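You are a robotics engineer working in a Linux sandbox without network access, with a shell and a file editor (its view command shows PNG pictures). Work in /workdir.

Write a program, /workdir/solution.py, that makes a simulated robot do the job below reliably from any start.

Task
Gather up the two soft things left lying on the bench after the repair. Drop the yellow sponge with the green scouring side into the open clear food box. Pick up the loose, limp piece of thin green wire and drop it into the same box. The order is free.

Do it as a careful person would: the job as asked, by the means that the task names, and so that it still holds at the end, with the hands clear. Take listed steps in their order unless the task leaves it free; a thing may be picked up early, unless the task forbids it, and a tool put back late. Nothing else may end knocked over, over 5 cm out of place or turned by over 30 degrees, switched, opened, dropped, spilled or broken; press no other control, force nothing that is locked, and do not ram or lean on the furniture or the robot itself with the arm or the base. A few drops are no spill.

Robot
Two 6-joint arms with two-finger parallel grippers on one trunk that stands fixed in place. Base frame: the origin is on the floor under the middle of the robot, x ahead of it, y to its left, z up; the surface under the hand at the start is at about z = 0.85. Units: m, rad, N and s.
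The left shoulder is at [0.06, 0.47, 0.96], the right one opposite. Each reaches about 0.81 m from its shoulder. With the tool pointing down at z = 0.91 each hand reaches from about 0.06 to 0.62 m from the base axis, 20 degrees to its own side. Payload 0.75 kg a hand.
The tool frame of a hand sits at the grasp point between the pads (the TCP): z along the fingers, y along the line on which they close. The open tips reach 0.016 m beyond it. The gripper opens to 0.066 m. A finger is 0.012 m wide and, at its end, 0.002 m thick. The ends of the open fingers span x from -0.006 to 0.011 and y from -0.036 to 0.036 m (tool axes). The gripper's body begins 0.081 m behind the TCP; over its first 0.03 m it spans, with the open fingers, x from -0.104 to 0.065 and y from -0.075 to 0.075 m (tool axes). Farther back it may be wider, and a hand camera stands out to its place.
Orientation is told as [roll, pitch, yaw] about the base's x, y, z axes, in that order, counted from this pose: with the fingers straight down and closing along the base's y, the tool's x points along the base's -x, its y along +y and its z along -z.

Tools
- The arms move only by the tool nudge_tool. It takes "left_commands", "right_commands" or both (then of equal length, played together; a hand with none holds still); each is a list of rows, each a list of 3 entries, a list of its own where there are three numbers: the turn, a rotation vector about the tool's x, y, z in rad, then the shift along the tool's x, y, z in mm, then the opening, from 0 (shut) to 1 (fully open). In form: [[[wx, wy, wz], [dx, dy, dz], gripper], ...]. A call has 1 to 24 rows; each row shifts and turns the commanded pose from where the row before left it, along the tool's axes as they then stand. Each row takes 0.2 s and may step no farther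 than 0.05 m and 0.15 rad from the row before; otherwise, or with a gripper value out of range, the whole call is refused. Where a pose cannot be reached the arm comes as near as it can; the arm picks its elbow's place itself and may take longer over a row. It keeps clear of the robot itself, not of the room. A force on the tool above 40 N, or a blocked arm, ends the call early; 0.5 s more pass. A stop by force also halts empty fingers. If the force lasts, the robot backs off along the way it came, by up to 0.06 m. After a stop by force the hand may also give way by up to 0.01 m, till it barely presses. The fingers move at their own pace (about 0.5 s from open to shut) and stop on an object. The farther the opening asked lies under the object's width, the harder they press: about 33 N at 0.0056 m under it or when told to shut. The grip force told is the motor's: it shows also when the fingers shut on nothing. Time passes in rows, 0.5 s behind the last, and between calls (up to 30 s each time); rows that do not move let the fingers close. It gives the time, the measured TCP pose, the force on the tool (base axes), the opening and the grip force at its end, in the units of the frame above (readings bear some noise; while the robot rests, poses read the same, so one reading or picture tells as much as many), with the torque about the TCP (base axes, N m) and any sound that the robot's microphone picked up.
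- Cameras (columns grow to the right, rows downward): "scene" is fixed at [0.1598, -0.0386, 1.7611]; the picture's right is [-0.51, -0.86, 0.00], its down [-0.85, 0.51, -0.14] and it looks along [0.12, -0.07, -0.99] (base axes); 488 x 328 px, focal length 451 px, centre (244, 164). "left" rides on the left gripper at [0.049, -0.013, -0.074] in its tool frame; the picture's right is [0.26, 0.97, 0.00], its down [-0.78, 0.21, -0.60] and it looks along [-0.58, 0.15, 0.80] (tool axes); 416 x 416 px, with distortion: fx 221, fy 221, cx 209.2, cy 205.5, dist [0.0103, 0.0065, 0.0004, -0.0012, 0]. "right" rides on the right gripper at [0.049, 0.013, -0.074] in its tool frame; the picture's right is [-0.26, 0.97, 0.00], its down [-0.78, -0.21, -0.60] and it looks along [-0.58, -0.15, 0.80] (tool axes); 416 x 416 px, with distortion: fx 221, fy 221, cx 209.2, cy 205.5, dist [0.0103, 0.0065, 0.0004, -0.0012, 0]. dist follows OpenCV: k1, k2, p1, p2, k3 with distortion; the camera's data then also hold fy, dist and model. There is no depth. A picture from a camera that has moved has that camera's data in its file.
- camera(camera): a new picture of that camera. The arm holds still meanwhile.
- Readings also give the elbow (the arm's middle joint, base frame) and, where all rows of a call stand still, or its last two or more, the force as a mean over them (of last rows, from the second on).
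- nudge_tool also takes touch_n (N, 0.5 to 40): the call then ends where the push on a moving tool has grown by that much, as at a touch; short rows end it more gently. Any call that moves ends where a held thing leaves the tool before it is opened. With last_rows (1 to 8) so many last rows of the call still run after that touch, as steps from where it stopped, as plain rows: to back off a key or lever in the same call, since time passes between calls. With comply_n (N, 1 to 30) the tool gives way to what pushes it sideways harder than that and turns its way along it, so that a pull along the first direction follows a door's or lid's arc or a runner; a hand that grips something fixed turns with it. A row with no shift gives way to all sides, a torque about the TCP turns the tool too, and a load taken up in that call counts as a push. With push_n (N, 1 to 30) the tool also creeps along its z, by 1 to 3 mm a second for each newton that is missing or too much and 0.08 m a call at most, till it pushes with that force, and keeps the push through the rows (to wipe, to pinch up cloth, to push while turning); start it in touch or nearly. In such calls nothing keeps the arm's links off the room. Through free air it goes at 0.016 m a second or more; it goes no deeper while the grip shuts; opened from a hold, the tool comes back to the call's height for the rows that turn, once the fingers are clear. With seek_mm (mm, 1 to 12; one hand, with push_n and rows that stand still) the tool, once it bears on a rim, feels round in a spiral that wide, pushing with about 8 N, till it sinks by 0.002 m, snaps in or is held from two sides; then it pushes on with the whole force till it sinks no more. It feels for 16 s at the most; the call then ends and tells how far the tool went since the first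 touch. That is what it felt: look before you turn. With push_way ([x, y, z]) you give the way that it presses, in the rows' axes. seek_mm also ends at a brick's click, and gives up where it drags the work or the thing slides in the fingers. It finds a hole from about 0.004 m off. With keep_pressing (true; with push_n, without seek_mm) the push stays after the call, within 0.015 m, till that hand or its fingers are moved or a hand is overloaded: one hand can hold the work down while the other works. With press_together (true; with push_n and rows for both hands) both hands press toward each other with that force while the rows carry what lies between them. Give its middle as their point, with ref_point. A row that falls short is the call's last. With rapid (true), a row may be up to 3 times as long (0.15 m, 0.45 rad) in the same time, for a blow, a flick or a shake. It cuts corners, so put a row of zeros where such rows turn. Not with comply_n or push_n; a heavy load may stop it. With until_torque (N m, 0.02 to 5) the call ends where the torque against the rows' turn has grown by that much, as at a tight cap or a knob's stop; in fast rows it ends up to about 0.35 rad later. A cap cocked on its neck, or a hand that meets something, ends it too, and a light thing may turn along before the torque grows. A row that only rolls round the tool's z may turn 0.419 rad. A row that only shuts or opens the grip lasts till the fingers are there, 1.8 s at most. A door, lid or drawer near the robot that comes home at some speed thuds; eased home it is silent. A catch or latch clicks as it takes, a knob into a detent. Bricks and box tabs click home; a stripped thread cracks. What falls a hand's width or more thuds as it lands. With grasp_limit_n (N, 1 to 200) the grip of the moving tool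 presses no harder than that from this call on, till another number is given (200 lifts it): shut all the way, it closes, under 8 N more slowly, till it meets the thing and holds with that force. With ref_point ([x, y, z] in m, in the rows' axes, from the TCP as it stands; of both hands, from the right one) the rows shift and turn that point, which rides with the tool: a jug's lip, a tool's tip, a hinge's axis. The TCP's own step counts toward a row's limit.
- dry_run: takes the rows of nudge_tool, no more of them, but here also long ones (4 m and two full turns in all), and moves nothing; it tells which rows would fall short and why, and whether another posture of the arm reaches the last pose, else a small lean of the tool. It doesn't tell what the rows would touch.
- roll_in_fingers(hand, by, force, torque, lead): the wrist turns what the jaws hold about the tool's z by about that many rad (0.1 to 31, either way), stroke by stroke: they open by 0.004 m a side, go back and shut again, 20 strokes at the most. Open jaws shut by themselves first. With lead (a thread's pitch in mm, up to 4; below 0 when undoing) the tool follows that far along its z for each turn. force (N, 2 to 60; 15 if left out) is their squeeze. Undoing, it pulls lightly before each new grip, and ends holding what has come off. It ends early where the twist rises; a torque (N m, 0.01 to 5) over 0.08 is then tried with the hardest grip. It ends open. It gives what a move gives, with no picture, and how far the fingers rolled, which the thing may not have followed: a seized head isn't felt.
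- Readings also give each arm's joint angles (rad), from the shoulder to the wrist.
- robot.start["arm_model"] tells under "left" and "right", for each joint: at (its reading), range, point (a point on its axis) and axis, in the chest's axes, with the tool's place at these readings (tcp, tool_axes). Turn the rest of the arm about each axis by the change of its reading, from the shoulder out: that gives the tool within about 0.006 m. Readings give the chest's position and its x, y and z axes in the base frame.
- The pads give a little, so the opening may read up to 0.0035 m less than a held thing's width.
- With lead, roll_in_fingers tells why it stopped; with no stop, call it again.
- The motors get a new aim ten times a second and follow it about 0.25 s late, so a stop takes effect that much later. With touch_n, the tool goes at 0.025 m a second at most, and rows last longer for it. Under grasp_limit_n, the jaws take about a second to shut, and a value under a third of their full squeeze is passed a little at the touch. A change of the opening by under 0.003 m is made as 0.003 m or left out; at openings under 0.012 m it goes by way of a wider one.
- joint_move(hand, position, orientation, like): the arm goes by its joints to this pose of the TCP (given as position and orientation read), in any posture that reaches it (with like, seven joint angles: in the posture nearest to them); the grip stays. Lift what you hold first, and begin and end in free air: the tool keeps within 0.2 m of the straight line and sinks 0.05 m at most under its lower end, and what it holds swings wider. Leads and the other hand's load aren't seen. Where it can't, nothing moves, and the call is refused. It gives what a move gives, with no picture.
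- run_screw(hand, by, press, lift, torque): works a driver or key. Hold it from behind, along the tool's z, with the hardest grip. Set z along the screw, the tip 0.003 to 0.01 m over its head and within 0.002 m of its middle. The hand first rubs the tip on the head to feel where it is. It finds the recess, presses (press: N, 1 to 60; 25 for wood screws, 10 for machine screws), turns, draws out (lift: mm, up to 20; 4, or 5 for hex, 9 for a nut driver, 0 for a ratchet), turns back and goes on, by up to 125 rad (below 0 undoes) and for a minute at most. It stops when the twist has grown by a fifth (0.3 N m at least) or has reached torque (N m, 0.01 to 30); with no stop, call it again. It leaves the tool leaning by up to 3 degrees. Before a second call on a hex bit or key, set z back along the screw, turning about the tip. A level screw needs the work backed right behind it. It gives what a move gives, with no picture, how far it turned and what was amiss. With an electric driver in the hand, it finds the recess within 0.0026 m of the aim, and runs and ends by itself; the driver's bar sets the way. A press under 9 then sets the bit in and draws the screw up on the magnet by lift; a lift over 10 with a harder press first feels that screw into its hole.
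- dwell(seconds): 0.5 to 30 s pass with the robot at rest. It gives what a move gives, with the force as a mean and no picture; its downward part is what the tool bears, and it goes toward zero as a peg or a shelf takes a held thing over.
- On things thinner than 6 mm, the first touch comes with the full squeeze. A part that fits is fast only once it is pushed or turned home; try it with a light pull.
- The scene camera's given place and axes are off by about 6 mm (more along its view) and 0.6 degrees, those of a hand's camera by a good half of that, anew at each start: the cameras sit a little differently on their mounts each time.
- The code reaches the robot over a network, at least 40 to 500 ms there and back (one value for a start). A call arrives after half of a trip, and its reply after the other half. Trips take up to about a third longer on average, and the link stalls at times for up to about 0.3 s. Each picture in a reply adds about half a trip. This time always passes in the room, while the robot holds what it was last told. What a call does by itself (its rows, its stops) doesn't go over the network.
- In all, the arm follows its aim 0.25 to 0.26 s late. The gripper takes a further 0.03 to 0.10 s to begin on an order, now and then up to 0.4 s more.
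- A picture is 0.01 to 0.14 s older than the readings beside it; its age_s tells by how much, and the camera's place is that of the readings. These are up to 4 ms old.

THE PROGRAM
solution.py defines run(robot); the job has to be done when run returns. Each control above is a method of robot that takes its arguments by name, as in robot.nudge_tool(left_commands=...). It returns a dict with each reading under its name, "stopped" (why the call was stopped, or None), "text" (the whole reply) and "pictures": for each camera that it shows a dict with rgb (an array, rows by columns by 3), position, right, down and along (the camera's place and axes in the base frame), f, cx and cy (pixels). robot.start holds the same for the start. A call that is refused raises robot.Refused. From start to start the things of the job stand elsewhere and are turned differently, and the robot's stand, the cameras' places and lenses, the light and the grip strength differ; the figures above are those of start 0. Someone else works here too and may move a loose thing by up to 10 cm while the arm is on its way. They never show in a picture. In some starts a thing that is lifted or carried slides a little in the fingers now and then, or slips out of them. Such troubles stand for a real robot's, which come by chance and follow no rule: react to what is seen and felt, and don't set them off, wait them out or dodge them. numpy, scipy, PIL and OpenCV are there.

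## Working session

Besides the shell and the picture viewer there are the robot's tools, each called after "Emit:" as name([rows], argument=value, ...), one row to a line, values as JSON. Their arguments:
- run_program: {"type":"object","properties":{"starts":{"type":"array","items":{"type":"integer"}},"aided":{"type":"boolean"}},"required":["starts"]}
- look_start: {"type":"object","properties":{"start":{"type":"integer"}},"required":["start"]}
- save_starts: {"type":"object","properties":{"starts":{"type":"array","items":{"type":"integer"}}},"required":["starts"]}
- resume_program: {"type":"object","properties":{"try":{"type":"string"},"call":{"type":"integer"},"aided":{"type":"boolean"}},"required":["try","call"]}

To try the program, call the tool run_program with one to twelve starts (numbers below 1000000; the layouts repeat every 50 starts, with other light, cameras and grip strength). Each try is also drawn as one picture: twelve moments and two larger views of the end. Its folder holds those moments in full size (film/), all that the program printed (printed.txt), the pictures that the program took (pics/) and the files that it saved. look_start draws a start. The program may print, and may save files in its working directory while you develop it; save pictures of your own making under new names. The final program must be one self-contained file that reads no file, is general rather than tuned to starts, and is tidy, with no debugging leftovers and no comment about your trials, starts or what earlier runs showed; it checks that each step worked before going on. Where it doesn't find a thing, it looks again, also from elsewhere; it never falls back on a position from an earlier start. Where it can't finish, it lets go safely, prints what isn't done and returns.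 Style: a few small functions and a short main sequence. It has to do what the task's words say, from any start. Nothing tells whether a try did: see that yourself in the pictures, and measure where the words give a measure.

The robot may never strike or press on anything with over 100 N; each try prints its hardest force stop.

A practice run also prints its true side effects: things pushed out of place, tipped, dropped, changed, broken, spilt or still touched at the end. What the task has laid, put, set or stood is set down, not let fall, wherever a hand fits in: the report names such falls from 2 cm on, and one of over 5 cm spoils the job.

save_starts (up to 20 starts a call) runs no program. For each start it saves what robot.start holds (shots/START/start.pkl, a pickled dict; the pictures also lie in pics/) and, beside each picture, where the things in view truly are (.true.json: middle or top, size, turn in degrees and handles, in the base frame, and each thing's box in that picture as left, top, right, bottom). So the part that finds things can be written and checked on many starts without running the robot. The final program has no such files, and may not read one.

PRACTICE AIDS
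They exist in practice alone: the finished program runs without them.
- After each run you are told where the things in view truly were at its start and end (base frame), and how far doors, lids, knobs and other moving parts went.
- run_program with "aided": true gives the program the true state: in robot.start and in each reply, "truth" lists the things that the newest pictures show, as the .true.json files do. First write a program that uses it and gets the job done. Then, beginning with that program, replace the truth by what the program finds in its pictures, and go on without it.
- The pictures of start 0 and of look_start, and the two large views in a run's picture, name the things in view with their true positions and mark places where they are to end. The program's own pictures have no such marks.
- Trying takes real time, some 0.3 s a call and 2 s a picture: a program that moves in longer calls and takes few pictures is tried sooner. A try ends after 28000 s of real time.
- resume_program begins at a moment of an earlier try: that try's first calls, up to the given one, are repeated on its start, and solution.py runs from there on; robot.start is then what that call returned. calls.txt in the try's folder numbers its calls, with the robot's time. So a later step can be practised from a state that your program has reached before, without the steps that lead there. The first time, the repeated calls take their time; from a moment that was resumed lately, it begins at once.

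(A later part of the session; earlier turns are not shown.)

```bash
cd /workdir; cat dev/p2.py
```

```text
def sponge_corners(sponge):
    corners = np.mgrid[-0.5:1, -0.5:1, -1:1].reshape(3, -1).T * sponge.size
    return turn(sponge.yaw).apply(corners) + sponge.top


def beyond_rim(box, points):
    return outside(local(box, points), BOX_SIZE, BOX_CORNER)


def sponge_is_in(view, box):
    sponge = find_sponge(view)
    if sponge is None:
        return False
    middle = view.pivot + (box.tilt * sponge.tilt.inv()).apply(sponge_corners(sponge).mean(0) - view.pivot)
    return beyond_rim(box, middle) < -0.018 and middle[2] < box.top[2] - 0.008


def wire_is_in(view, box):
    for pixels in wire_strands(view):
        on_floor = beyond_rim(box, view.on_plane(pixels, box.top[2] - BOX_SIZE[2] + 0.004, box.tilt))
        at_rim = beyond_rim(box, view.on_plane(pixels, box.top[2], box.tilt))
        if np.median(on_floor) < -0.011 and np.minimum(on_floor, at_rim).max() < 0:
            return True
    return False


def finger_corner(view, corner, other):
    """The pixel of the open fingertip's corner that should be at `corner`, or None if it is unclear."""
    corner, other = view.pixels(np.array([corner, other]))
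    column, row = np.round(corner).astype(int) - 34
    inward = (other - corner) / norm(other - corner)
    window = cv2.resize(view.rgb[row:row + 68, column:column + 68], None, fx=4, fy=4)
    dark = window.mean(-1) < (np.percentile(window, 3) + np.percentile(window, 80)) / 2
    labels = cv2.connectedComponents((dark & (window[..., 1] - window[..., 0] < 0.06)).astype(np.uint8))[1]
    outer = 0 if inward[0] > 0 else -1
    finger = labels == 1 + np.argmax(np.bincount(labels[:, outer], minlength=2)[1:])
    if finger.mean() < 0.03 or finger[0].any() or finger[:, -1 - outer].any():
        return None
    pixels = (np.argwhere(finger)[:, ::-1] + 0.5) / 4 - 0.5 + [column, row]
    return pixels[np.argmax(pixels @ (inward - [0, 1.2]))]


def eye_from_corners(view, corners, pixels):
    """Where the camera has to be to show the two corners at these pixels."""
    across = [np.eye(3) - np.outer(ray, ray) / (ray @ ray) for ray in view.rays(pixels)]
    eye = np.linalg.solve(sum(across), sum(a @ corner for a, corner in zip(across, corners)))
    fits = norm(across[0] @ (eye - corners[0])) < 0.001 and norm(eye - view.origin) < 0.018
    return eye if fits else view.origin


# ---------------------------------------------------------------- moving

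class Setback(Exception):
    """A step did not work; the attempt has to be made anew."""


def rotation_of(pose):
    return Rotation.from_euler("zxy", pose[3:]) * DOWN


def rotation_of_camera(picture):
    return Rotation.from_matrix(np.transpose([picture["right"], picture["down"], picture["along"]]))


def pitch_of(pose):
    """How far the tool leans about the line on which the fingers close."""
    return Rotation.from_euler("zxy", pose[3:]).as_euler("xyz")[1]


def tcp_of(pose):
    return pose[:3] + rotation_of(pose).apply(HAND_LENGTH * UP)


class Arm:
    """One arm. A pose is the wrist's position, the tool's yaw, and its lean about x and y."""

    def __init__(self, robot, side):
        self.robot, self.side = robot, side
        self.outward = 1 if side == "left" else -1
        self.shoulder = np.array([0.06, 0.47 * self.outward, 0.96])
        self.read(robot.start)
        self.aim, self.opening = self.pose, OPEN
        self.partner = self.pick_pose = self.pick_grip = None
        picture = robot.start["pictures"][side]
        self.camera_offset = self.rotation.inv().apply(picture["position"] - self.position)
        self.camera_rotation = self.rotation.inv() * rotation_of_camera(picture)
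        self.corner_pixels = [], []
        self.view_of(picture)

    def read(self, reply):
        self.position = np.array(reply[self.side + "_position"])
        self.rotation = Rotation.from_euler("xyz", reply[self.side + "_orientation"]) * DOWN
        self.pose = self.pose_of(self.position, self.rotation)
        self.joints = reply[self.side + "_joint angles"]
        self.gap, self.grip = reply[self.side + "_finger_gap"], reply[self.side + "_grasp_force"]

    def pose_of(self, position, rotation):
        yaw, *lean = (rotation * DOWN.inv()).as_euler("zxy")
        yaw = wrap(yaw + 0.6 * self.outward) - 0.6 * self.outward
        return np.r_[position - rotation.apply(HAND_LENGTH * UP), yaw, lean]

    def place(self, offset, tilt=LEVEL):
        """Where points given in the tool's axes are."""
        return self.position + (tilt * self.rotation).apply(offset)

    def distance(self, points):
        return norm((points - self.shoulder)[..., :2])

    def bearing(self, point):
        return np.arctan2(*(point - self.shoulder)[1::-1])

    def holds(self):
        return self.grip > LEAST_GRIP and self.opening < OPEN

    def reach(self, point, heading, offset=(0, 0, 0), tilt=LEVEL, near=None, roll_cost=3, roll=0, pitch=0):
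        """The pose nearest to this roll and pitch that brings `offset` (tool axes) to `point`, and its cost.

        The fingers close across `heading`, with the yaw nearest to `near` or to the arm's bearing.
        """
        near = self.bearing(point) if near is None else near
        rolls, pitches = np.radians(np.mgrid[-50:51, -50:51].reshape(2, -1))
        yaws = np.full_like(rolls, near + wrap(heading - near, np.pi))
        rotations = Rotation.from_euler("xyz", np.c_[rolls, pitches, yaws]) * DOWN
        positions, rotations = point - rotations.apply(offset), tilt.inv() * rotations
        lack = norm(positions - rotations.apply(HAND_LENGTH * UP) - self.shoulder) - ARM_LENGTH
        costs = (pitches - pitch) ** 2 + roll_cost * (rolls - roll) ** 2 + 1000 * lack.clip(0)
        best = np.argmin(costs)
        return self.pose_of(positions[best], rotations[best]), costs[best]

    def over(self, box):
        """The most upright pose for a drop into the box, and its cost."""
        return self.reach(box.top + 0.06 * UP, box.yaw, FINGER_TIP)

    def drops_well(self, box):
        """Whether this arm is upright enough over the box, or the other one is not much better."""
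        return self.over(box)[1] <= max(MOST_LEAN ** 2, 2 * self.partner.over(box)[1])

    def rows_to(self, aim, step, rest):
        """Even rows from the commanded pose to `aim`, with `rest` still ones after them."""
        change = aim - self.aim
        swing = norm(change[4:])
        count = 1 + int(max((norm(change[:3]) + HAND_LENGTH * swing) / step, (abs(change[3]) + swing) / 0.14))
        poses = [self.aim + change * min(1, k / count) for k in range(count + rest + 1)]
        return [[(rotation_of(a).inv() * rotation_of(b)).as_rotvec().tolist(),
                 (1000 * rotation_of(a).inv().apply(tcp_of(b) - tcp_of(a))).tolist(), self.opening / OPEN]
                for a, b in zip(poses, poses[1:])]

    def play(self, rows, **options):
        """Returns why the rows ended early, or None."""
        for first in range(0, len(rows), 24):
            reply = self.robot.nudge_tool(**{self.side + "_commands": rows[first:first + 24]}, **options)
            self.read(reply)
            if reply["stopped"] or "out of reach" in reply["text"]:
                self.aim = self.pose
                return reply["stopped"] or f"the {self.side} arm fell short"
        return None

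    def go(self, aim, step=0.03, rest=0, **options):
        """Moves the commanded pose to `aim`. A soft load may be reported lost while it is still held."""
        for _ in range(8):
            trouble = self.play(self.rows_to(aim, step, rest), **options)
            if trouble is None:
                self.aim = aim
                return
            if not ("left the tool" in trouble and self.holds()):
                break
        raise Setback(trouble)

    def close_in(self, point, offset, tilt=LEVEL, within=0.001):
        """Brings `offset` (tool axes) down to `point`.

        Shoulder and elbow stick when they reverse, so they only sink; the wrist steers.
        """
        for _ in range(8):
            x, y, z = point - self.place(offset, tilt)
            if np.hypot(x, y) < within and z > -0.002:
                return
            sink = min(0.75 * z, -0.002) if z <= -0.002 else 0
            self.go(self.aim + [0, 0, sink, 0, y / HAND_LENGTH, -x / HAND_LENGTH], 0.012)

    def set_opening(self, opening, rest=0, **options):
        self.opening = opening
        self.play(self.rows_to(self.aim, 1, rest), **options)

    def rise(self, height=TRAVEL_HEIGHT):
        """Goes straight up to that height, leaning over where the arm gets too short."""
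        if tcp_of(self.aim)[2] < height - 0.005:
            pose = self.aim + np.r_[(height - tcp_of(self.aim)[2]) * UP, 0, 0, 0]
            if norm(pose[:3] - self.shoulder) > ARM_LENGTH:
                pose = self.reach(tcp_of(pose), self.aim[3], near=self.aim[3], roll_cost=1)[0]
            self.go(pose, 0.02)

    def note_pick(self, grip):
        self.pick_pose, self.pick_grip = self.pose, grip

    def return_to_pick(self):
        """Goes back down to just above where the last load was picked up."""
        if norm((self.pose - self.pick_pose)[:2]) > 0.04:
            self.rise()
            self.go(self.reach(np.r_[tcp_of(self.pick_pose)[:2], TRAVEL_HEIGHT], self.pick_pose[3],
                               near=self.pick_pose[3])[0])
        self.go(self.pick_pose + np.r_[RELEASE_HEIGHT * UP, 0, 0, 0], 0.015)

    def work_on_bench(self, *openings):
        """Feels for the bench, and sets these openings with the fingertips resting on it."""
        self.go(self.aim, rest=8, push_n=3, grasp_limit_n=FULL_SQUEEZE)
        for opening in openings:
            self.set_opening(opening, rest=5, push_n=3)
        self.aim = np.r_[self.pose[:3] - 0.008 * UP, self.aim[3:]]

    def park(self):
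        """Goes out of the scene camera's way; the move by joints sets the commanded pose exactly."""
        position, orientation = [0.24, 0.56 * self.outward, BENCH + 0.25], [0, 0, -0.3 * self.outward]
        if norm(self.position - position) > 0.05:
            self.rise()
            self.opening = OPEN
            self.go(self.pose_of(position, turn(orientation[2]) * DOWN), 0.04)
            self.read(self.robot.joint_move(hand=self.side, position=position, orientation=orientation,
                                            like=self.joints))

    def view_of(self, picture):
        """A picture of the hand camera, corrected by the open fingertips for how it sits on its mount."""
        self.rotation = rotation_of_camera(picture) * self.camera_rotation.inv()
        self.position = picture["position"] - self.rotation.apply(self.camera_offset)
        view, corners = View(picture, self.position), self.place(TIP_CORNERS)
        if self.gap > OPEN - 0.001 and self.position[2] > BENCH + 0.08:
            for seen, corner, other in zip(self.corner_pixels, corners, corners[::-1]):
                pixel = finger_corner(view, corner, other)
                seen += [] if pixel is None else [pixel]
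                seen.sort(key=lambda pixel: pixel[1])
        if all(self.corner_pixels):
            view.origin = eye_from_corners(view, corners, [seen[len(seen) // 2] for seen in self.corner_pixels])
        return view

    def look(self):
        return self.view_of(self.robot.camera(camera=self.side)["pictures"][self.side])

    def look_at(self, point, heading, distance):
        """Brings the open hand over a point and takes a view from there."""
        self.rise()
        self.opening = OPEN
        self.go(self.reach(point, heading, (-0.22 * distance, 0, distance), roll_cost=1)[0])
        return self.look()


# ---------------------------------------------------------------- looking for things

def look_from_above(robot):
    return View(robot.camera(camera="scene")["pictures"]["scene"])


def search(name, find, arms):
    """Looks round the bench with the hands, from slightly different places each time."""
    for arm in arms:
        for x, y in SEARCH_SPOTS + np.random.uniform(-0.04, 0.04, 2):
            spot = np.array([x, y * arm.outward, BENCH])
            found = find(arm.look_at(spot, arm.bearing(spot), 0.19))
            if found is not None:
                arm.park()
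                return found
        arm.park()
    raise Setback(f"the {name} is not to be seen")


def inspect(arm, rough):
    """Looks into the box; returns the view and the box as this hand sees it in this posture."""
    for distance in (0.115, 0.14, 0.095):
        view = arm.look_at(rough.top, rough.yaw, distance)
        box = find_box(view, area_round(rough.top, 0.04))
        if box and abs(wrap(box.yaw - rough.yaw, np.pi)) < 0.15:
            return view, box._replace(yaw=arm.pose[3] + wrap(box.yaw - arm.pose[3], np.pi))
    raise Setback("the box is not where it was")


def arm_for(box, arms):
    return min(arms, key=lambda arm: arm.over(box)[1])


def locate_box(scene, arms):
    """The box as the scene shows it. A hand has to confirm a faint one, else the hands search."""
    box = find_box(scene, least_score=FAINT)
    if box and box.score < CLEAR:
        arm = arm_for(box, arms)
        try:
            inspect(arm, box)
        except Setback:
            box = None
        arm.park()
    return box or search("box", find_box, arms)


def at_tips(arm, mask_of, within=14):
    """For each fingertip, whether the mask shows within so many pixels of it."""
    view = arm.look()
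    pixels = np.argwhere(mask_of(view))[:, None, ::-1]
    tips = [arm.place([FINGER_TIP + [x, y, 0] for x in (-0.006, 0, 0.006)]) for y in (-arm.gap / 2, arm.gap / 2)]
    return np.array([np.sum(norm(pixels - view.pixels(tip)).min(1) < within) > 10 for tip in tips])


def wire_clings(arm):
    """Whether the wire stays at a fingertip while the hand swings forward."""
    tips, aim = at_tips(arm, wire_mask), arm.aim
    if tips.any():
        arm.go(aim - [0, 0, 0, 0, 0, 0.35], 0.02)
        tips &= at_tips(arm, wire_mask)
        arm.go(aim, 0.02)
    return tips.any()


def free_spot(scene, box, arms, cell=0.005):
    """A place on the bare bench that both arms reach well."""
    grid = np.mgrid[0.15:0.6:cell, -0.3:0.3:cell, BENCH:1:1][..., 0].transpose(1, 2, 0)
    bare = scene.sample(cv2.erode(scene.rgb.min(-1), square(3)), grid) > 0.5
    bare[3:] &= bare[:-3].copy()    # more room toward the bench's near edge
    bare &= beyond_rim(box, grid.reshape(-1, 3)).reshape(bare.shape) > 0.01
    room = cell * cv2.distanceTransform(bare.astype(np.uint8), cv2.DIST_L2, 5)
    costs = np.max([arm.distance(grid) for arm in arms], axis=0) + 15 * (0.075 - room).clip(0)
    return grid[np.unravel_index(np.argmin(costs), costs.shape)]


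# ---------------------------------------------------------------- picking up

def examine_sponge(arm, sponge, box):
    """The sponge as the hand sees it from close above, or None unless it lies there, beside the box."""
    seen = find_sponge(arm.look_at(sponge.top, sponge.yaw, 0.13))
    there = seen is not None and norm((seen.top - sponge.top)[:2]) < 0.05
    return seen if there and beyond_rim(box, seen.top) > BOX_BERTH else None


def follow_sponge(view, sponge):
    """The sponge as this view shows it, if it shows it clearly, else as it was seen before."""
    seen = find_sponge(view)
    if seen is None or seen.score < 0.75:
        return sponge
    if norm((seen.top - sponge.top)[:2]) > 0.02:
        raise Setback("the sponge has been moved")
    return seen


def straddle(arm, sponge, side, depth, pitch):
    """Brings the open fingertips down past the edges of the sponge, which is as wide as they are.

    The hand is slightly canted: the finger on `side` goes down first, by `depth`, and
    nudges the sponge along, so that the other one just clears its edge.
    """
    yaw = arm.pose[3] + wrap(sponge.yaw - arm.pose[3], np.pi)
    tip = FINGER_TIP + [0, side * OPEN / 2, 0]

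    def beside(gap, height):
        top = (sponge.top[2] + BENCH + sponge.size[2]) / 2 + 0.008 * abs(arm.rotation.apply([1, 0, 0])[2])
        return np.r_[sponge.top[:2], top] + turn(yaw).apply([0, side * (OPEN / 2 + gap), height])

    def canted(height):
        return arm.reach(beside(0.003, height), yaw, tip, sponge.tilt, yaw, 30, -side * CANT, pitch)[0]

    arm.go(canted(0.05), 0.02)
    sponge = follow_sponge(arm.look(), sponge)
    for height in (0.035, 0.02):
        arm.go(arm.aim + canted(height) - arm.pose)
    sponge = follow_sponge(arm.look(), sponge)
    for gap, height in ((0.003, -depth), (-0.003, -depth), (-0.004, -0.014)):
        arm.close_in(beside(gap, height), tip, sponge.tilt, 0.0015)
    return sponge


def edge_caught(arm, sponge):
    """Whether a finger is seen to dent or tip the flat-lying sponge; a far leaning hand cannot tell."""
    if sponge.size[1] < FLAT_GRIP.shut or norm(arm.pose[4:]) > 0.4:
        return False
    seen = find_sponge(arm.look())
    return seen is None or seen.score < 0.75 or (seen.tilt * sponge.tilt.inv()).magnitude() > 0.03


def pick_sponge(arm, sponge, box):
    """Grips the sponge across its width and lifts it; returns its corners in the tool's axes.

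    If the hand will have to lean far over the box, it leans here too, so that the sponge lands flat.
    """
    away = np.copysign(1, arm.rotation.apply([0, 1, 0]) @ (sponge.top - box.top))
    pitch = np.clip(pitch_of(arm.over(box)[0]) + MOST_SLOPE, -MOST_SLOPE, 0) if arm.drops_well(box) else 0
    for side, depth in ((away, 0.0035), (-away, 0.001), (away, 0.006)):
        sponge = straddle(arm, sponge, side, depth, pitch)
        arm.note_pick(FLAT_GRIP)
        if not edge_caught(arm, sponge):
            break
    arm.close_in(arm.place((0, 0, 0.013)), (0, 0, 0), within=0.002)
    held = (sponge.tilt * arm.rotation).inv().apply(sponge_corners(sponge) - arm.position)
    for grip in (FLAT_GRIP, SIDE_GRIP):
        if not arm.holds():
            arm.note_pick(grip)
            arm.set_opening(grip.shut, grasp_limit_n=FULL_SQUEEZE)
    arm.rise()
    if not arm.holds():
        raise Setback("the fingers missed the sponge")
    return held - [0, held[:, 1].mean(), 0]


def stretch_of(wire, index):
    """The middle and the direction of the stretch of wire round one of its points."""
    around = wire[norm(wire - wire[index]) < 0.01]
    return around.mean(0), direction(around)


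def wire_grasp(wire, box):
    """The stretch to pinch: near the wire's middle, and clear of the box."""
    farthest = norm(wire[:, None] - wire).max(1)
    return stretch_of(wire, np.argmin(farthest + 2 * (0.035 - beyond_rim(box, wire)).clip(0)))


def examine_wire(arm, wire, box):
    """The wire as the hand sees it from close above, or None unless it lies there, beside the box."""
    point, heading = wire_grasp(wire, box)
    seen = find_wire(arm.look_at(point, heading, 0.14), area_round(point, 0.08))
    there = seen is not None and norm(seen - point).min() < 0.05
    return seen if there and beyond_rim(box, wire_grasp(seen, box)[0]) > BOX_BERTH else None


def follow_wire(view, point):
    """The middle of the stretch of wire at the point; the point itself if a finger hides the wire there."""
    for pixels in wire_strands(view):
        piece = view.on_plane(pixels, BENCH)
        if norm(piece - point).min() < 0.015:
            return stretch_of(piece, np.argmin(norm(piece - point)))[0]
    if view.sample(view.grey, point[None, None]) > 0.4:
        raise Setback("the wire has been moved")
    return point


def pick_wire(arm, wire, box):
    """Pinches the wire and lifts it; returns its points in the tool's axes."""
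    point, heading = wire_grasp(wire, box)
    shape = turn(-heading).apply(wire - point) * [1, 0.5, 0]    # its bend will partly roll downward
    arm.opening = WIRE_GRIP.release
    arm.go(arm.reach(point + 0.045 * UP, heading, FINGER_TIP, near=arm.pose[3])[0])
    for clearance in (0.014, 0.012):
        point = follow_wire(arm.look(), point)
        arm.close_in(point + clearance * UP, FINGER_TIP, within=0.002)
    arm.work_on_bench(0.005)
    arm.set_opening(WIRE_GRIP.shut, grasp_limit_n=GENTLE_SQUEEZE)
    held = FINGER_TIP + (arm.rotation.inv() * turn(heading)).apply(shape)
    arm.note_pick(WIRE_GRIP)
    arm.rise()
    if not at_tips(arm, lifted_wire_mask, 40).any():
        raise Setback("the fingers missed the wire")
    return held


# ---------------------------------------------------------------- letting go

def hand_outline(opening):
    """Points on the fingers' flanks, the camera and the gripper's body, in the tool's axes."""
    back = np.linspace(0, 0.097, 25)
    flanks = [np.c_[x + widening * back, side * (opening / 2 + 0.003 + 0.4 * back), 0.016 - back]
              for side in (-1, 1) for x, widening in ((0.011, 0.2), (-0.006, -0.2))]
    body = [[x, y, -0.081] for x in (-0.104, 0, 0.065) for y in (-0.075, 0, 0.075)]
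    return np.vstack(flanks + [body, [0.07, 0, -0.06]])


def depth_of(held, rotation):
    """How far the load or the fingers reach down below the load's middle."""
    return -rotation.apply(np.vstack([held, TIP_CORNERS]) - middle_of(held))[:, 2].min()


def carry(arm, held, point, heading, tilt=LEVEL):
    """Brings the load well clear above a point, with its length along `heading` and as level as it can be."""
    height = 0.07
    for _ in range(2):
        pose = arm.reach(point + height * UP, heading + direction(held), middle_of(held), tilt, heading,
                         pitch=pitch_of(arm.pick_pose))[0]
        height = max(height, 0.04 + depth_of(held, rotation_of(pose)))
    arm.go(pose, 0.02)
    if not arm.holds():
        raise Setback("the load has slipped out of the fingers")


def set_down(arm, held, spot, heading):
    """Lays the load on the bench."""
    carry(arm, held, spot + 0.06 * UP, arm.bearing(spot) + wrap(heading - arm.bearing(spot), np.pi))
    arm.close_in(spot + (depth_of(held, arm.rotation) + RELEASE_HEIGHT) * UP, middle_of(held), within=0.006)
    arm.set_opening(arm.pick_grip.release, rest=2)


def is_loaded(arm):
    """Whether the load is still there. The sponge can jam even between open fingers, so they feel for it."""
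    if arm.pick_grip is WIRE_GRIP:
        return arm.holds() or wire_clings(arm)
    arm.set_opening(arm.pick_grip.shut)
    return arm.holds()


def drop_in(arm, held, box):
    """Lowers the load into the box as far as the opening hand fits, and lets it go."""
    opening, middle = arm.pick_grip.release, middle_of(held)
    hand = (turn(-box.yaw) * box.tilt * arm.rotation).apply(hand_outline(opening) - middle)
    over_rim = outside(hand, BOX_SIZE, BOX_CORNER) > -BOX_FLANGE
    lowest = max(0.004 - hand[over_rim, 2].min(), 0.025 - BOX_SIZE[2])
    for height in (depth_of(held, box.tilt * arm.rotation) + 0.01, lowest):
        arm.close_in(box.top + height * UP, middle, box.tilt, 0.002)
    for _ in range(3):
        arm.set_opening(opening, rest=2)
        if arm.gap < opening - 0.0008:  # fingers that bear on the rim would lift the box
            arm.set_opening(arm.gap - 0.008)
        if arm.pick_grip is not FLAT_GRIP or not is_loaded(arm):
            return


def empty_hand(arm):
    """Leaves the hand raised and empty; returns whether it was empty already.

    What is still held is put back. A wire that clings to a finger is stripped off
    by shutting and opening on the bench.
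    """
    for attempt in range(5):
        arm.rise()
        if arm.pick_pose is None or not is_loaded(arm):
            arm.pick_pose = None
            return attempt == 0
        arm.return_to_pick()
        if arm.holds():
            arm.set_opening(arm.pick_grip.release, rest=2)
        else:
            arm.work_on_bench(*arm.pick_grip)
    return False


# ---------------------------------------------------------------- the job

class Item:
    """A thing to fetch: the steps that are special to it, and how the work on it stands."""

    def __init__(self, name, find, middle, examine, pick, is_in):
        self.name, self.find, self.middle = name, find, middle
        self.examine, self.pick, self.is_in = examine, pick, is_in
        self.done, self.tries = False, 0
        self.mirages = []   # places where it was sighted, but not found on a closer look


def choose_arm(arms, place, scene, box):
    """The arm to pick up what lies at `place`. A thing is handed on only if that brings it nearer."""
    first, second = sorted(arms, key=lambda arm: 100 * max(arm.distance(place) - PICK_RANGE, 0)
                           + min(arm.over(box)[1], 2))
    if first.drops_well(box) or second.distance(place) > second.distance(free_spot(scene, box, arms)) + 0.03:
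        return first
    return second


def same_place(box, other):
    return norm((box.top - other.top)[:2]) < 0.008 and abs(wrap(box.yaw - other.yaw, np.pi)) < 0.1


def deliver(arm, held, scene, rough, box):
    """Drops the load in the box, following it if it is moved; returns where the scene shows the box.

    If only the other arm gets at the box, the load is laid down within its reach instead.
    """
    unmoved = refine_box(scene, rough).score < FAINT    # what the scene does not show is taken on trust
    for _ in range(4):
        if not arm.drops_well(rough):
            spot = free_spot(scene, rough, [arm, arm.partner])
            set_down(arm, held, spot, arm.partner.bearing(spot))
            return None
        carry(arm, held, box.top, box.yaw, box.tilt)
        glimpse = refine_box(look_from_above(arm.robot), rough)
        if unmoved or (glimpse.score > FAINT and same_place(glimpse, rough)):
            drop_in(arm, held, box)
            return rough
        carry(arm, held, box.top + [0, 0.2 * arm.outward, 0], box.yaw, box.tilt)
        seen = find_box(look_from_above(arm.robot), area_round(rough.top, 0.12), min(CLEAR, 0.8 * rough.score))
        if seen is None:
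            break
        unmoved = same_place(seen, rough)
        shift, twist = np.r_[(seen.top - rough.top)[:2], 0], wrap(seen.yaw - rough.yaw, np.pi)
        box, rough = box._replace(top=box.top + shift, yaw=box.yaw + twist), seen
    raise Setback("the box is not where it was")


def astray(item, scene, box):
    """The thing, if the scene camera shows it outside the box, but not where it has misled twice."""
    thing = item.find(scene)
    if thing is None or beyond_rim(box, item.middle(thing)) < 0.005:
        return None
    return thing if sum(norm(place - item.middle(thing)) < 0.04 for place in item.mirages) < 2 else None


def fetch(item, arms, scene, rough):
    """One attempt at a thing; it is done once it is seen in the box."""
    thing = astray(item, scene, rough)
    if thing is None:
        arm = arm_for(rough, arms)
        item.done = item.is_in(*inspect(arm, rough))
        if item.done:
            return
        arm.park()
        thing = search(item.name, item.find, arms)
        if beyond_rim(rough, item.middle(thing)) < -0.015:
            raise Setback(f"the {item.name} is in the box, but not well in")
    arm = choose_arm(arms, item.middle(thing), scene, rough)
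    box = inspect(arm, rough)[1] if arm.drops_well(rough) else rough
    seen = item.examine(arm, thing, box)
    if seen is None:
        item.mirages.append(item.middle(thing))
        raise Setback(f"the {item.name} does not lie where it was sighted")
    item.done = False
    rough = deliver(arm, item.pick(arm, seen, box), scene, rough, box)
    item.done = empty_hand(arm) and rough is not None and item.is_in(*inspect(arm, rough))


def clear_away(arms):
    for arm in arms:
        with suppress(Setback, arm.robot.Refused):
            empty_hand(arm)
        for _ in range(3):
            with suppress(Setback, arm.robot.Refused):
                arm.park()


def run(robot):
    arms = right, left = Arm(robot, "right"), Arm(robot, "left")
    right.partner, left.partner = left, right
    items = [Item("wire", find_wire, middle_of, examine_wire, pick_wire, wire_is_in),
             Item("sponge", find_sponge, lambda sponge: sponge.top, examine_sponge, pick_sponge, sponge_is_in)]
    for _ in range(ATTEMPTS):
        try:
            clear_away(arms)
            scene = look_from_above(robot)
            box = locate_box(scene, arms)
            left_out = [item for item in items if not item.done or astray(item, scene, box) is not None]
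            if not left_out:
                break
            item = min(left_out, key=lambda item: item.tries // PATIENCE)
            item.tries += 1
            fetch(item, arms, scene, box)
        except (Setback, robot.Refused) as setback:
            print("Starting over:", setback)
    clear_away(arms)
    for item in items:
        if not item.done:
            print(f"Not done: the {item.name} was not seen in the box.")
```

```bash
cd /workdir; cat dev/p1.py; cat dev/tail.py
```

```text
"""Gathers the green wire and the sponge from the bench into the clear food box.

The scene camera tells roughly where things are; the camera of the working hand
guides the last centimetres. After each drop the box is inspected from above, and
whatever is not in it yet is looked for and fetched again.
"""
from collections import namedtuple
from contextlib import suppress

import cv2
import numpy as np
from scipy.optimize import least_squares
from scipy.signal import fftconvolve
from scipy.spatial.transform import Rotation

# top: middle of the upper face; tilt: how far the hand is really turned off its
# readings there; score: how well the outline matched.
Solid = namedtuple("Solid", "top yaw size tilt score")
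# The openings that hold a thing and that let it go.
Grip = namedtuple("Grip", "shut release")

UP = np.array([0.0, 0.0, 1.0])
LEVEL = Rotation.identity()
DOWN = Rotation.from_euler("y", np.pi)

# The bench and the things on it
BENCH = 0.85
WORK_AREA = np.array([[0.18, -0.64], [0.72, 0.36]])
BOX_SIZE = np.array([0.162, 0.090, 0.060])
BOX_CORNER, BOX_TAPER, BOX_FLANGE = 0.026, 0.009, 0.010
SPONGE_SIZES = np.array([[0.094, 0.064, 0.032], [0.094, 0.032, 0.064], [0.064, 0.032, 0.094]])
SPONGE_CORNER = 0.0085
WIRE_LENGTH = 0.115
CLEAR, FAINT = 0.47, 0.22               # scores of the box's outline

# The gripper
OPEN = 0.066
FINGER_TIP = np.array([0.002, 0.0, 0.016])
TIP_CORNERS = np.array([[0.008, -0.033, 0.016], [0.008, 0.033, 0.016]])
WIRE_GRIP, FLAT_GRIP, SIDE_GRIP = Grip(0, 0.016), Grip(0.042, OPEN), Grip(0.016, 0.044)
LEAST_GRIP = 0.55                       # below this force the fingers are empty
GENTLE_SQUEEZE, FULL_SQUEEZE = 7, 200   # a hard squeeze makes the wire stick to the pads
BOX_BERTH = 0.015                       # nothing is gripped nearer to the box, which would be pushed
RELEASE_HEIGHT = 0.019                  # room for the sponge to sink out of the open fingers

# The arms
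HAND_LENGTH = 0.2                       # wrist to TCP
ARM_LENGTH = 0.578                      # shoulder to wrist, with the elbow still a little bent
PICK_RANGE = 0.64
CANT = 0.105                            # of the hand as it straddles the sponge
MOST_LEAN, MOST_SLOPE = 0.62, 0.3       # of the hand, and of the sponge, over the box
TRAVEL_HEIGHT = BENCH + 0.145
SEARCH_SPOTS = np.array([[0.35, 0.45], [0.35, 0.35], [0.45, 0.2], [0.35, 0.2], [0.26, 0.2]])

ATTEMPTS, PATIENCE = 24, 8              # in all; at one thing before turning to the other


# ---------------------------------------------------------------- geometry

def norm(vectors):
    return np.linalg.norm(vectors, axis=-1)


def wrap(angle, period=2 * np.pi):
    return (angle + period / 2) % period - period / 2


def turn(yaw):
    return Rotation.from_rotvec(yaw * UP)


def local(solid, points):
    """Points in the solid's own axes, counted from the middle of its top."""
    return turn(-solid.yaw).apply(points - solid.top)


def outside(points, size, corner):
    """Signed distance of points from a centred, rounded rectangle."""
    beyond = np.abs(points[..., :2]) - size[:2] / 2 + corner
    return norm(np.maximum(beyond, 0)) + np.minimum(beyond.max(-1), 0) - corner


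def outline(size, corner, spacing=0.004):
    """Points along a centred, rounded rectangle, and their outward normals."""
    angles = np.linspace(0, 2 * np.pi, 40, endpoint=False) + np.pi / 40
    normals = np.c_[np.cos(angles), np.sin(angles), 0 * angles]
    ring = np.sign(normals) * (size / 2 - corner) + corner * normals
    ring = np.vstack([ring, ring[:1]])
    way = np.r_[0, np.cumsum(norm(np.diff(ring, axis=0)))]
    stops = np.arange(0, way[-1], spacing)
    points = np.array([np.interp(stops, way, column) for column in ring.T]).T
    normals = np.cross(np.roll(points, -1, 0) - np.roll(points, 1, 0), UP)
    return points, normals / norm(normals)[:, None]


def direction(points):
    """Yaw of the line that fits the points best."""
    axis = np.linalg.svd(points[:, :2] - points[:, :2].mean(0), full_matrices=False)[2][0]
    return np.arctan2(axis[1], axis[0])


def middle_of(points):
    return (points.min(0) + points.max(0)) / 2


def area_round(point, reach):
    return point[:2] + [[-reach], [reach]]


def lies_in(area, point):
    return np.all(point[:2] > area[0]) and np.all(point[:2] < area[1])


# ---------------------------------------------------------------- seeing

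class View:
    """A picture, balanced so that the bench is white, with its camera's geometry.

    A hand camera's view has the TCP as its pivot: its true axes are turned about
    that point by a tilt that the readings do not show.
    """

    def __init__(self, picture, pivot=None):
        rgb = np.asarray(picture["rgb"], np.float32)
        grey = rgb.mean(-1)
        self.rgb = rgb / np.median(rgb[grey >= 0.7 * np.percentile(grey, 92)], axis=0).clip(1)
        self.grey = self.rgb.mean(-1)
        self.origin = np.array(picture["position"], float)
        self.axes = np.array([picture["right"], picture["down"], picture["along"]], float)
        self.focal = picture["f"]
        self.matrix = np.array([[self.focal, 0, picture["cx"] - 0.5],
                                [0, picture.get("fy", self.focal), picture["cy"] - 0.5], [0, 0, 1]])
        self.distortion = np.array(picture.get("dist", np.zeros(5)), float)
        self.on_hand = pivot is not None
        self.pivot = pivot if self.on_hand else self.origin

    def eye(self, tilt):
        return self.pivot + tilt.apply(self.origin - self.pivot)

    def pixels(self, points, tilt=LEVEL):
        seen = (points.reshape(-1, 3) - self.eye(tilt)) @ tilt.apply(self.axes).T
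        flat = (seen[:, :2] / seen[:, 2:].clip(1e-6)).clip(-3, 3)
        square = (flat ** 2).sum(1, keepdims=True)
        k1, k2, p1, p2, k3 = self.distortion
        flat = (flat * (1 + k1 * square + k2 * square ** 2 + k3 * square ** 3
                        + 2 * flat @ [[p2], [p1]]) + square * [p2, p1])
        return (flat @ self.matrix[:2, :2] + self.matrix[:2, 2]).reshape(*points.shape[:-1], 2)

    def rays(self, pixels):
        flat = cv2.undistortPoints(np.array(pixels, float).reshape(-1, 1, 2), self.matrix, self.distortion)
        return np.c_[flat[:, 0], np.ones(len(flat))] @ self.axes

    def on_plane(self, pixels, height, tilt=LEVEL):
        rays, eye = tilt.apply(self.rays(pixels)), self.eye(tilt)
        return eye + rays * (height - eye[2]) / np.minimum(rays[:, 2:], -1e-3)

    def sample(self, image, points, tilt=LEVEL):
        """The image's values at a 2-D array of points; 0 outside the picture."""
        return cv2.remap(image, self.pixels(points, tilt).astype(np.float32), None, cv2.INTER_LINEAR)

    def pixel_size(self, point):
        return norm(point - self.origin) / self.focal


def square(width):
    return np.ones((int(width), int(width)), np.uint8)


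def fit_solid(view, pixels, guess, corner, taper=0.0, inset=0.0, height_slack=0.012):
    """Fits an upright solid, narrower by `taper` at its foot, to pixels `inset` within its silhouette.

    Returns it and each pixel's error, in pixels.
    """
    rays, pixel = view.rays(pixels), view.pixel_size(guess.top)
    depths = np.linspace(0, 1, 9)[:, None, None]
    slack = np.array([height_slack, 0.05, 0.05] if view.on_hand else [0.003, 1e-4, 1e-4])

    def solid_at(x):
        return guess._replace(top=x[:3], yaw=x[5], tilt=Rotation.from_rotvec([x[3], x[4], 0]))

    def misfit(solid):
        eye = local(solid, view.eye(solid.tilt))
        ways = (turn(-solid.yaw) * solid.tilt).apply(rays)
        cuts = eye - ways * (depths * solid.size[2] + eye[2]) / ways[:, 2:]
        return (outside(cuts, solid.size, corner) + taper * depths[..., 0]).min(0) / pixel + inset

    def residuals(x):
        errors = misfit(solid_at(x))
        damped = errors / (1 + errors ** 2) ** 0.3
        return np.r_[damped * np.sqrt(80 / len(errors)), (x[2:5] - [BENCH + guess.size[2], 0, 0]) / slack]

    start = np.r_[guess.top, guess.tilt.as_rotvec()[:2], guess.yaw]
    solid = solid_at(least_squares(residuals, start, x_scale=[1, 1, 1, 10, 10, 10], max_nfev=30).x)
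    return solid, np.abs(misfit(solid))


def sponge_mask(view):
    """Broad patches of the sponge's green or yellow."""
    red, green, blue = cv2.split(cv2.GaussianBlur(view.rgb, (0, 0), 0.7))
    coloured = (green - np.minimum(red, blue) > 0.13 * (green + 0.2)) & (green > 0.72 * red) & (green > blue)
    closed = cv2.morphologyEx(coloured.astype(np.uint8), cv2.MORPH_CLOSE, square(3))
    return cv2.morphologyEx(closed, cv2.MORPH_OPEN, square(11 if view.on_hand else 5))


def find_sponge(view):
    """The sponge, on whichever face it lies, or None."""
    mask = sponge_mask(view)
    black = ((view.grey < 0.33) & (cv2.dilate(mask, square(5)) == 0)).astype(np.uint8)
    hidden = cv2.dilate(black, square(9), borderValue=1)
    found = []
    for contour in cv2.findContours(mask, cv2.RETR_EXTERNAL, cv2.CHAIN_APPROX_NONE)[0]:
        pixels = contour[:, 0]
        patch = view.on_plane(pixels, BENCH + SPONGE_SIZES[0, 2])
        middle, sides, angle = cv2.minAreaRect(patch[:, :2].astype(np.float32))
        edge = pixels[hidden[pixels[:, 1], pixels[:, 0]] == 0]
        inner = view.rgb[cv2.erode(cv2.drawContours(0 * mask, [contour], 0, 1, cv2.FILLED), square(3)) > 0]
        green = inner[:, 1] > 1.15 * inner[:, 0]
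        plain = green.mean() > 0.3 or inner[~green, 1].std() < 0.2 * inner[~green, 1].mean()
        if not (lies_in(WORK_AREA, np.array(middle)) and min(sides) > 0.024 and 0.05 < max(sides) < 0.25
                and plain and len(edge) > 0.35 * len(pixels)):
            continue
        edge = edge[::1 + len(edge) // 150]
        for size, trust in zip(SPONGE_SIZES, (1, 0.85, 0.7)):
            for yaw in np.radians(angle) + np.array([0, np.pi / 2]):
                guess = Solid(np.r_[middle, BENCH + size[2]], yaw, size, LEVEL, 0)
                sponge, errors = fit_solid(view, edge, guess, SPONGE_CORNER, inset=0.6)
                oddness = np.hypot((sponge.top[2] - guess.top[2]) / 0.06, sponge.tilt.magnitude() / 0.4)
                match = np.exp(-errors ** 2 / 4).mean() / (1 + oddness ** 2)
                found.append(sponge._replace(score=trust * match * (1 if green.any() else 0.8)))
    best = max(found, key=lambda sponge: sponge.score, default=None)
    return best if best and best.score > 0.4 else None


def without_glints(view):
    opened = cv2.morphologyEx(view.grey, cv2.MORPH_OPEN, square(3))
    return cv2.GaussianBlur(opened, (0, 0), 0.9 if view.on_hand else 0.6)


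def box_guesses(view, area, count=6, cell=0.003):
    """Likely places of the box: where all quarters of its rim are darker inside than outside."""
    half = 33
    xs, ys = (np.arange(low - half * cell, high + half * cell, cell) for low, high in area.T)
    grid = np.stack(np.meshgrid(xs, ys, [BENCH + BOX_SIZE[2]], indexing="ij"), -1)[:, :, 0]
    grey = view.sample(without_glints(view), grid)
    slope = np.array(np.gradient(cv2.GaussianBlur(grey, (0, 0), 0.8)))
    slope *= cv2.erode((grey > 0.55).astype(np.uint8), square(3))
    slope -= [cv2.GaussianBlur(part, (0, 0), 3) for part in slope]
    slope /= np.hypot(*slope) + 0.015
    points, normals = outline(BOX_SIZE, BOX_CORNER, cell)
    quarters = 2 * (points[:, 0] > 0) + (points[:, 1] > 0)
    yaws, scores = np.arange(0, np.pi, np.pi / 36), []
    for yaw in yaws:
        stencils = np.zeros((4, 2, 2 * half + 1, 2 * half + 1), np.float32)
        rows, columns = (half - np.round(turn(yaw).apply(points)[:, :2] / cell).astype(int)).T
        stencils[quarters, :, rows, columns] = turn(yaw).apply(normals)[:, :2]
        scores.append(np.sqrt(fftconvolve(slope[None], stencils, "valid", axes=(2, 3)).sum(1).clip(0)).sum(0))
    best, yaws = np.max(scores, 0), yaws[np.argmax(scores, 0)]
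    peaks = np.argwhere(best == cv2.dilate(best, square(7)))
    peaks = sorted(map(tuple, peaks), key=lambda peak: -best[peak])[:count]
    return [Solid(grid[half:, half:][peak], yaws[peak], BOX_SIZE, LEVEL, 0) for peak in peaks]


def box_silhouette(view, box):
    """The box's silhouette as points in the plane of its rim, and their outward normals."""
    rim, normals = outline(BOX_SIZE, BOX_CORNER)
    eye = local(box, view.eye(box.tilt))
    foot = rim - BOX_TAPER * normals - BOX_SIZE[2] * UP
    foot = eye + (foot - eye) * eye[2] / (eye[2] + BOX_SIZE[2])
    points = np.where(((foot - rim) * normals).sum(1, keepdims=True) > 0, foot, rim)
    return turn(box.yaw).apply(points) + box.top, turn(box.yaw).apply(normals)


def refine_box(view, box):
    """Draws the box's silhouette onto the steps in brightness near it, and scores the match.

    The clear plastic darkens the white bench and lightens the dark floor beyond its edge.
    """
    smooth = without_glints(view)
    clean = sponge_mask(view) == 0
    polarity = sum(sign * cv2.erode((clean & ground).astype(np.float32), square(5), borderValue=0)
                   for sign, ground in ((1, smooth > 0.5), (-1, (smooth > 0.2) & (smooth < 0.6))))

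    def steps_at(offsets):
        points, normals = box_silhouette(view, box)
        across = points[:, None] + offsets[:, None] * normals[:, None]
        reach = np.maximum(1.5 * view.pixel_size(points), 0.0015)[:, None, None] * normals[:, None]
        far_in, inner, outer, far_out = (view.sample(smooth, across + k * reach, box.tilt) for k in (-3, -1, 1, 3))
        sign = view.sample(polarity, across, box.tilt)
        shading = (sign * (far_out - outer)).clip(0) + (sign * (inner - far_in)).clip(0)
        return across, sign * (outer - inner) - shading / 2

    for span in (0.012, 0.008, 0.005, 0.003, 0.003):
        offsets = np.arange(-span, span, 0.0005)
        across, steps = steps_at(offsets)
        steps = (np.roll(steps, 1, 0) + steps + np.roll(steps, -1, 0)) / 3 * (steps != 0)
        edge = across[np.arange(len(across)), np.argmax(steps * np.exp(-(offsets / span) ** 2), axis=1)]
        edge = edge[steps.max(1) > 0.015]
        if len(edge) < 15:
            return box._replace(score=0)
        box = fit_solid(view, view.pixels(edge, box.tilt), box, BOX_CORNER, BOX_TAPER, height_slack=0.002)[0]
    return box._replace(score=np.clip(steps_at(np.zeros(1))[1] / 0.05, -1, 1).mean())


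def find_box(view, area=WORK_AREA, least_score=CLEAR):
    box = max((refine_box(view, guess) for guess in box_guesses(view, area)), key=lambda box: box.score)
    return box if box.score > least_score else None


def wire_mask(view):
    """The wire's blue-green, as a hand camera shows it."""
    red, green, blue = cv2.split(view.rgb)
    return ((green - red > 0.03 + 0.2 * green) & (blue - red > 0.015 + 0.1 * green)).astype(np.uint8)


def lifted_wire_mask(view):
    """The wire where it looks thicker than it would down on the bench."""
    return cv2.morphologyEx(wire_mask(view), cv2.MORPH_OPEN, square(3))


def wire_strands(view):
    """Pixels of each thin green line on a bright ground, the most telling first."""
    scale = 3 if view.on_hand else 1
    rgb = cv2.GaussianBlur(view.rgb, (0, 0), 0.7) if view.on_hand else view.rgb
    ground = cv2.morphologyEx(rgb, cv2.MORPH_CLOSE, square(5 * scale))
    ridge = 1 - rgb[..., 0] / ground[..., 0].clip(0.01)
    tint = cv2.GaussianBlur(rgb[..., 1] - rgb[..., 0], (0, 0), 0.7)
    tint -= cv2.blur(cv2.morphologyEx(cv2.blur(tint, (3, 3)), cv2.MORPH_OPEN, square(15)), (5, 5)).clip(-0.05)
    line = (ridge > 0.12) & (tint > 0.013 * scale) & (ground.min(-1) > 0.45)
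    line &= cv2.dilate(sponge_mask(view), square(5)) == 0
    clutter = (view.rgb.max(-1) < 0.42) | (rgb[..., 0] - rgb[..., 1] > 0.15)
    count, labels = cv2.connectedComponents(cv2.dilate(line.astype(np.uint8), square(7)))
    strands = []
    for label in np.flatnonzero(np.bincount(labels[line], minlength=count) >= 10):
        strand, border = line & (labels == label), ~line & (labels == label)
        if clutter[border].mean() < 0.12 and np.median(tint[strand]) > 0.02 * scale:
            strands.append(strand)
    strands.sort(key=lambda strand: -(ridge * (tint - 0.02 * scale))[strand].sum())
    return [np.argwhere(strand)[:, ::-1] for strand in strands]


def find_wire(view, area=WORK_AREA):
    """Points along the wire on the bench, or None."""
    for pixels in wire_strands(view):
        points = view.on_plane(pixels, BENCH)
        span = norm(np.ptp(points, axis=0))
        if lies_in(area, middle_of(points)) and 0.35 * WIRE_LENGTH < span < 1.6 * WIRE_LENGTH:
            return points[np.unique(np.round(points / 0.002), axis=0, return_index=True)[1]]
    return None


# ======================= development harness =======================
import pickle as _pk, sys as _sys, traceback as _tb
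_LOG=[]; _TXT=[]; _TR={}
def _note(*a): _TXT.append(' '.join(str(x) for x in a))
def _fmt(o):
    if o is None: return 'None'
    if isinstance(o,Solid): return f"top{np.round(o.top*1000).astype(int)} yaw{np.degrees(o.yaw):.1f} tilt{np.round(np.degrees(o.tilt.as_rotvec()[:2]),1)} h{o.size[2]*1000:.0f} s{o.score:.2f}"
    if isinstance(o,np.ndarray) and o.ndim==2: return f"n{len(o)} mid{np.round(o.mean(0)*1000).astype(int)} span{norm(np.ptp(o,axis=0))*1000:.0f}"
    if isinstance(o,np.ndarray) and o.dtype!=bool: return str(np.round(o*1000,1))
    return str(o)
def _caller():
    f=_sys._getframe(2); n=[]
    while f and f.f_code.co_name!='run' and f.f_code.co_name!='_run':
        if not f.f_code.co_name.startswith(('_','<')) and f.f_code.co_name not in('go','play','look','nudge_tool','joint_move'): n.append(f.f_code.co_name)
        f=f.f_back
    return '<'.join(n[:2])
def _truth(r):
    for t in r.get('truth') or []:
        if t['name'] in('sponge','food box','green wire'):
            k=(tuple(t['centre']),t.get('yaw'),t.get('top_z'),t.get('tilt'))
            if _TR.get(t['name'])!=k: _TR[t['name']]=k; _note('      TRUE',t['name'],*[x for x in k if x is not None])
class _Proxy:
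    def __init__(s,r): s.r=r; s.start=r.start; s.Refused=r.Refused; s.n=0; s.last=r.start; _truth(r.start)
    def camera(s,camera):
        r=s.r.camera(camera=camera); s.n+=1
        _LOG.append(dict(n=s.n,who=_caller(),cam=camera,pic=r['pictures'][camera],read={k:v for k,v in s.last.items() if k not in('pictures','text')},truth=r.get('truth')))
        _note(s.n,'PIC',len(_LOG)-1,camera,_caller()); _truth(r); return r
    def joint_move(s,**kw): return s._log(s.r.joint_move(**kw),kw['hand'])
    def nudge_tool(s,**kw): return s._log(s.r.nudge_tool(**kw),'left' if 'left_commands' in kw else 'right')
    def _log(s,r,d):
        s.n+=1; s.last=r
        _note(s.n,f"t{r['time_s']}",d[0],_caller(),np.round(np.array(r[d+'_position'])*1000,1),np.round(np.degrees(r[d+'_orientation'])).astype(int),'Fz',r[d+'_ft_force'][2],'gap',r[d+'_finger_gap'],r[d+'_grasp_force'],r['stopped'] or '',[l for l in r['text'].split('\n') if not l.startswith(('left_','right_','chest','time_s','right joints','left joints','truth'))] or ''); _truth(r); return r
_DEPTH=[0]
def _wrap(name):
    f=globals()[name]
    def _g(*a,**k):
        _DEPTH[0]+=1
        try: o=f(*a,**k)
        finally: _DEPTH[0]-=1
        if not _DEPTH[0]:
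            _note('    ',name,_fmt(o))
            if _LOG: _LOG[-1].setdefault('out',[]).append((name,tuple(o) if isinstance(o,Solid) else o))
        return o
    globals()[name]=_g
for _n in ('find_box','find_sponge','find_wire','refine_box','at_tips','follow_wire','free_spot','wire_is_in','sponge_is_in'):
    if _n in globals(): _wrap(_n)
_print=print
def print(*a): _note('PRINT',*a)
_run=run
def run(robot):
    try: _run(_Proxy(robot))
    except Exception: _note(_tb.format_exc()); _print(_tb.format_exc()[-200:])
    _pk.dump(_LOG,open('log.pkl','wb')); open('notes.txt','w').write('\n'.join(_TXT)+'\n')
```

```bash
cd /workdir; ls runs/053_start7025; cat runs/053_start7025/calls.txt | cut -c1-200 | sed -n 1,70p; cat runs/053_start7025/printed.txt; ls runs/053_start7025/pics | tr '\n' ' '
```

```text
calls.txt
film
film.png
pics
printed.txt
solution.py
1 3.0 s nudge_tool
2 3.9 s joint_move
3 7.0 s nudge_tool
4 7.9 s joint_move
5 8.0 s camera
6 13.6 s nudge_tool
7 13.7 s camera
8 16.4 s nudge_tool
9 16.6 s camera
10 18.2 s nudge_tool
11 18.4 s camera
12 19.5 s nudge_tool
13 20.6 s nudge_tool
14 20.7 s camera
15 21.7 s nudge_tool
16 24.2 s nudge_tool
17 26.2 s nudge_tool
18 27.1 s nudge_tool
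19 29.6 s nudge_tool
20 29.7 s camera
21 33.6 s nudge_tool
22 33.8 s camera
23 35.2 s nudge_tool
24 36.0 s nudge_tool
25 37.5 s nudge_tool
26 38.6 s nudge_tool
27 39.6 s nudge_tool
28 41.3 s nudge_tool
29 43.0 s nudge_tool
30 43.1 s camera
31 44.9 s nudge_tool
32 45.1 s camera
33 46.5 s nudge_tool
34 46.6 s camera
35 48.3 s nudge_tool
36 48.4 s camera
37 52.8 s nudge_tool
38 53.7 s joint_move
39 53.9 s camera
40 59.3 s nudge_tool
41 59.5 s camera
42 63.6 s nudge_tool
43 64.5 s joint_move
44 64.7 s camera
45 70.8 s nudge_tool
46 70.9 s camera
47 74.6 s nudge_tool
48 74.8 s camera
49 77.2 s nudge_tool
50 77.3 s camera
51 78.5 s nudge_tool
52 79.4 s nudge_tool
53 79.5 s camera
54 81.0 s nudge_tool
55 82.0 s nudge_tool
56 82.8 s nudge_tool
57 83.7 s nudge_tool
58 84.6 s nudge_tool
59 85.4 s nudge_tool
60 85.6 s camera
61 86.9 s nudge_tool
62 87.8 s nudge_tool
63 89.4 s nudge_tool
64 91.3 s nudge_tool
65 96.2 s nudge_tool
66 96.4 s camera
67 97.8 s nudge_tool
68 98.8 s nudge_tool
69 99.7 s nudge_tool
70 100.9 s nudge_tool
Starting over: the box is not where it was
000_left.json 000_left.png 000_right.json 000_right.png 000_scene.json 000_scene.png 006_scene.json 006_scene.png 009_right.json 009_right.png 011_right.json 011_right.png 013_right.json 013_right.png 017_right.json 017_right.png 024_right.json 024_right.png 027_scene.json 027_scene.png 036_right.json 036_right.png 039_right.json 039_right.png 041_right.json 041_right.png 043_right.json 043_right.png 047_scene.json 047_scene.png 050_left.json 050_left.png 054_scene.json 054_scene.png 057_right.json 057_right.png 059_right.json 059_right.png 062_right.json 062_right.png 065_right.json 065_right.png 073_right.json 073_right.png 081_scene.json 081_scene.png 094_right.json 094_right.png 097_scene.json 097_scene.png 
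```

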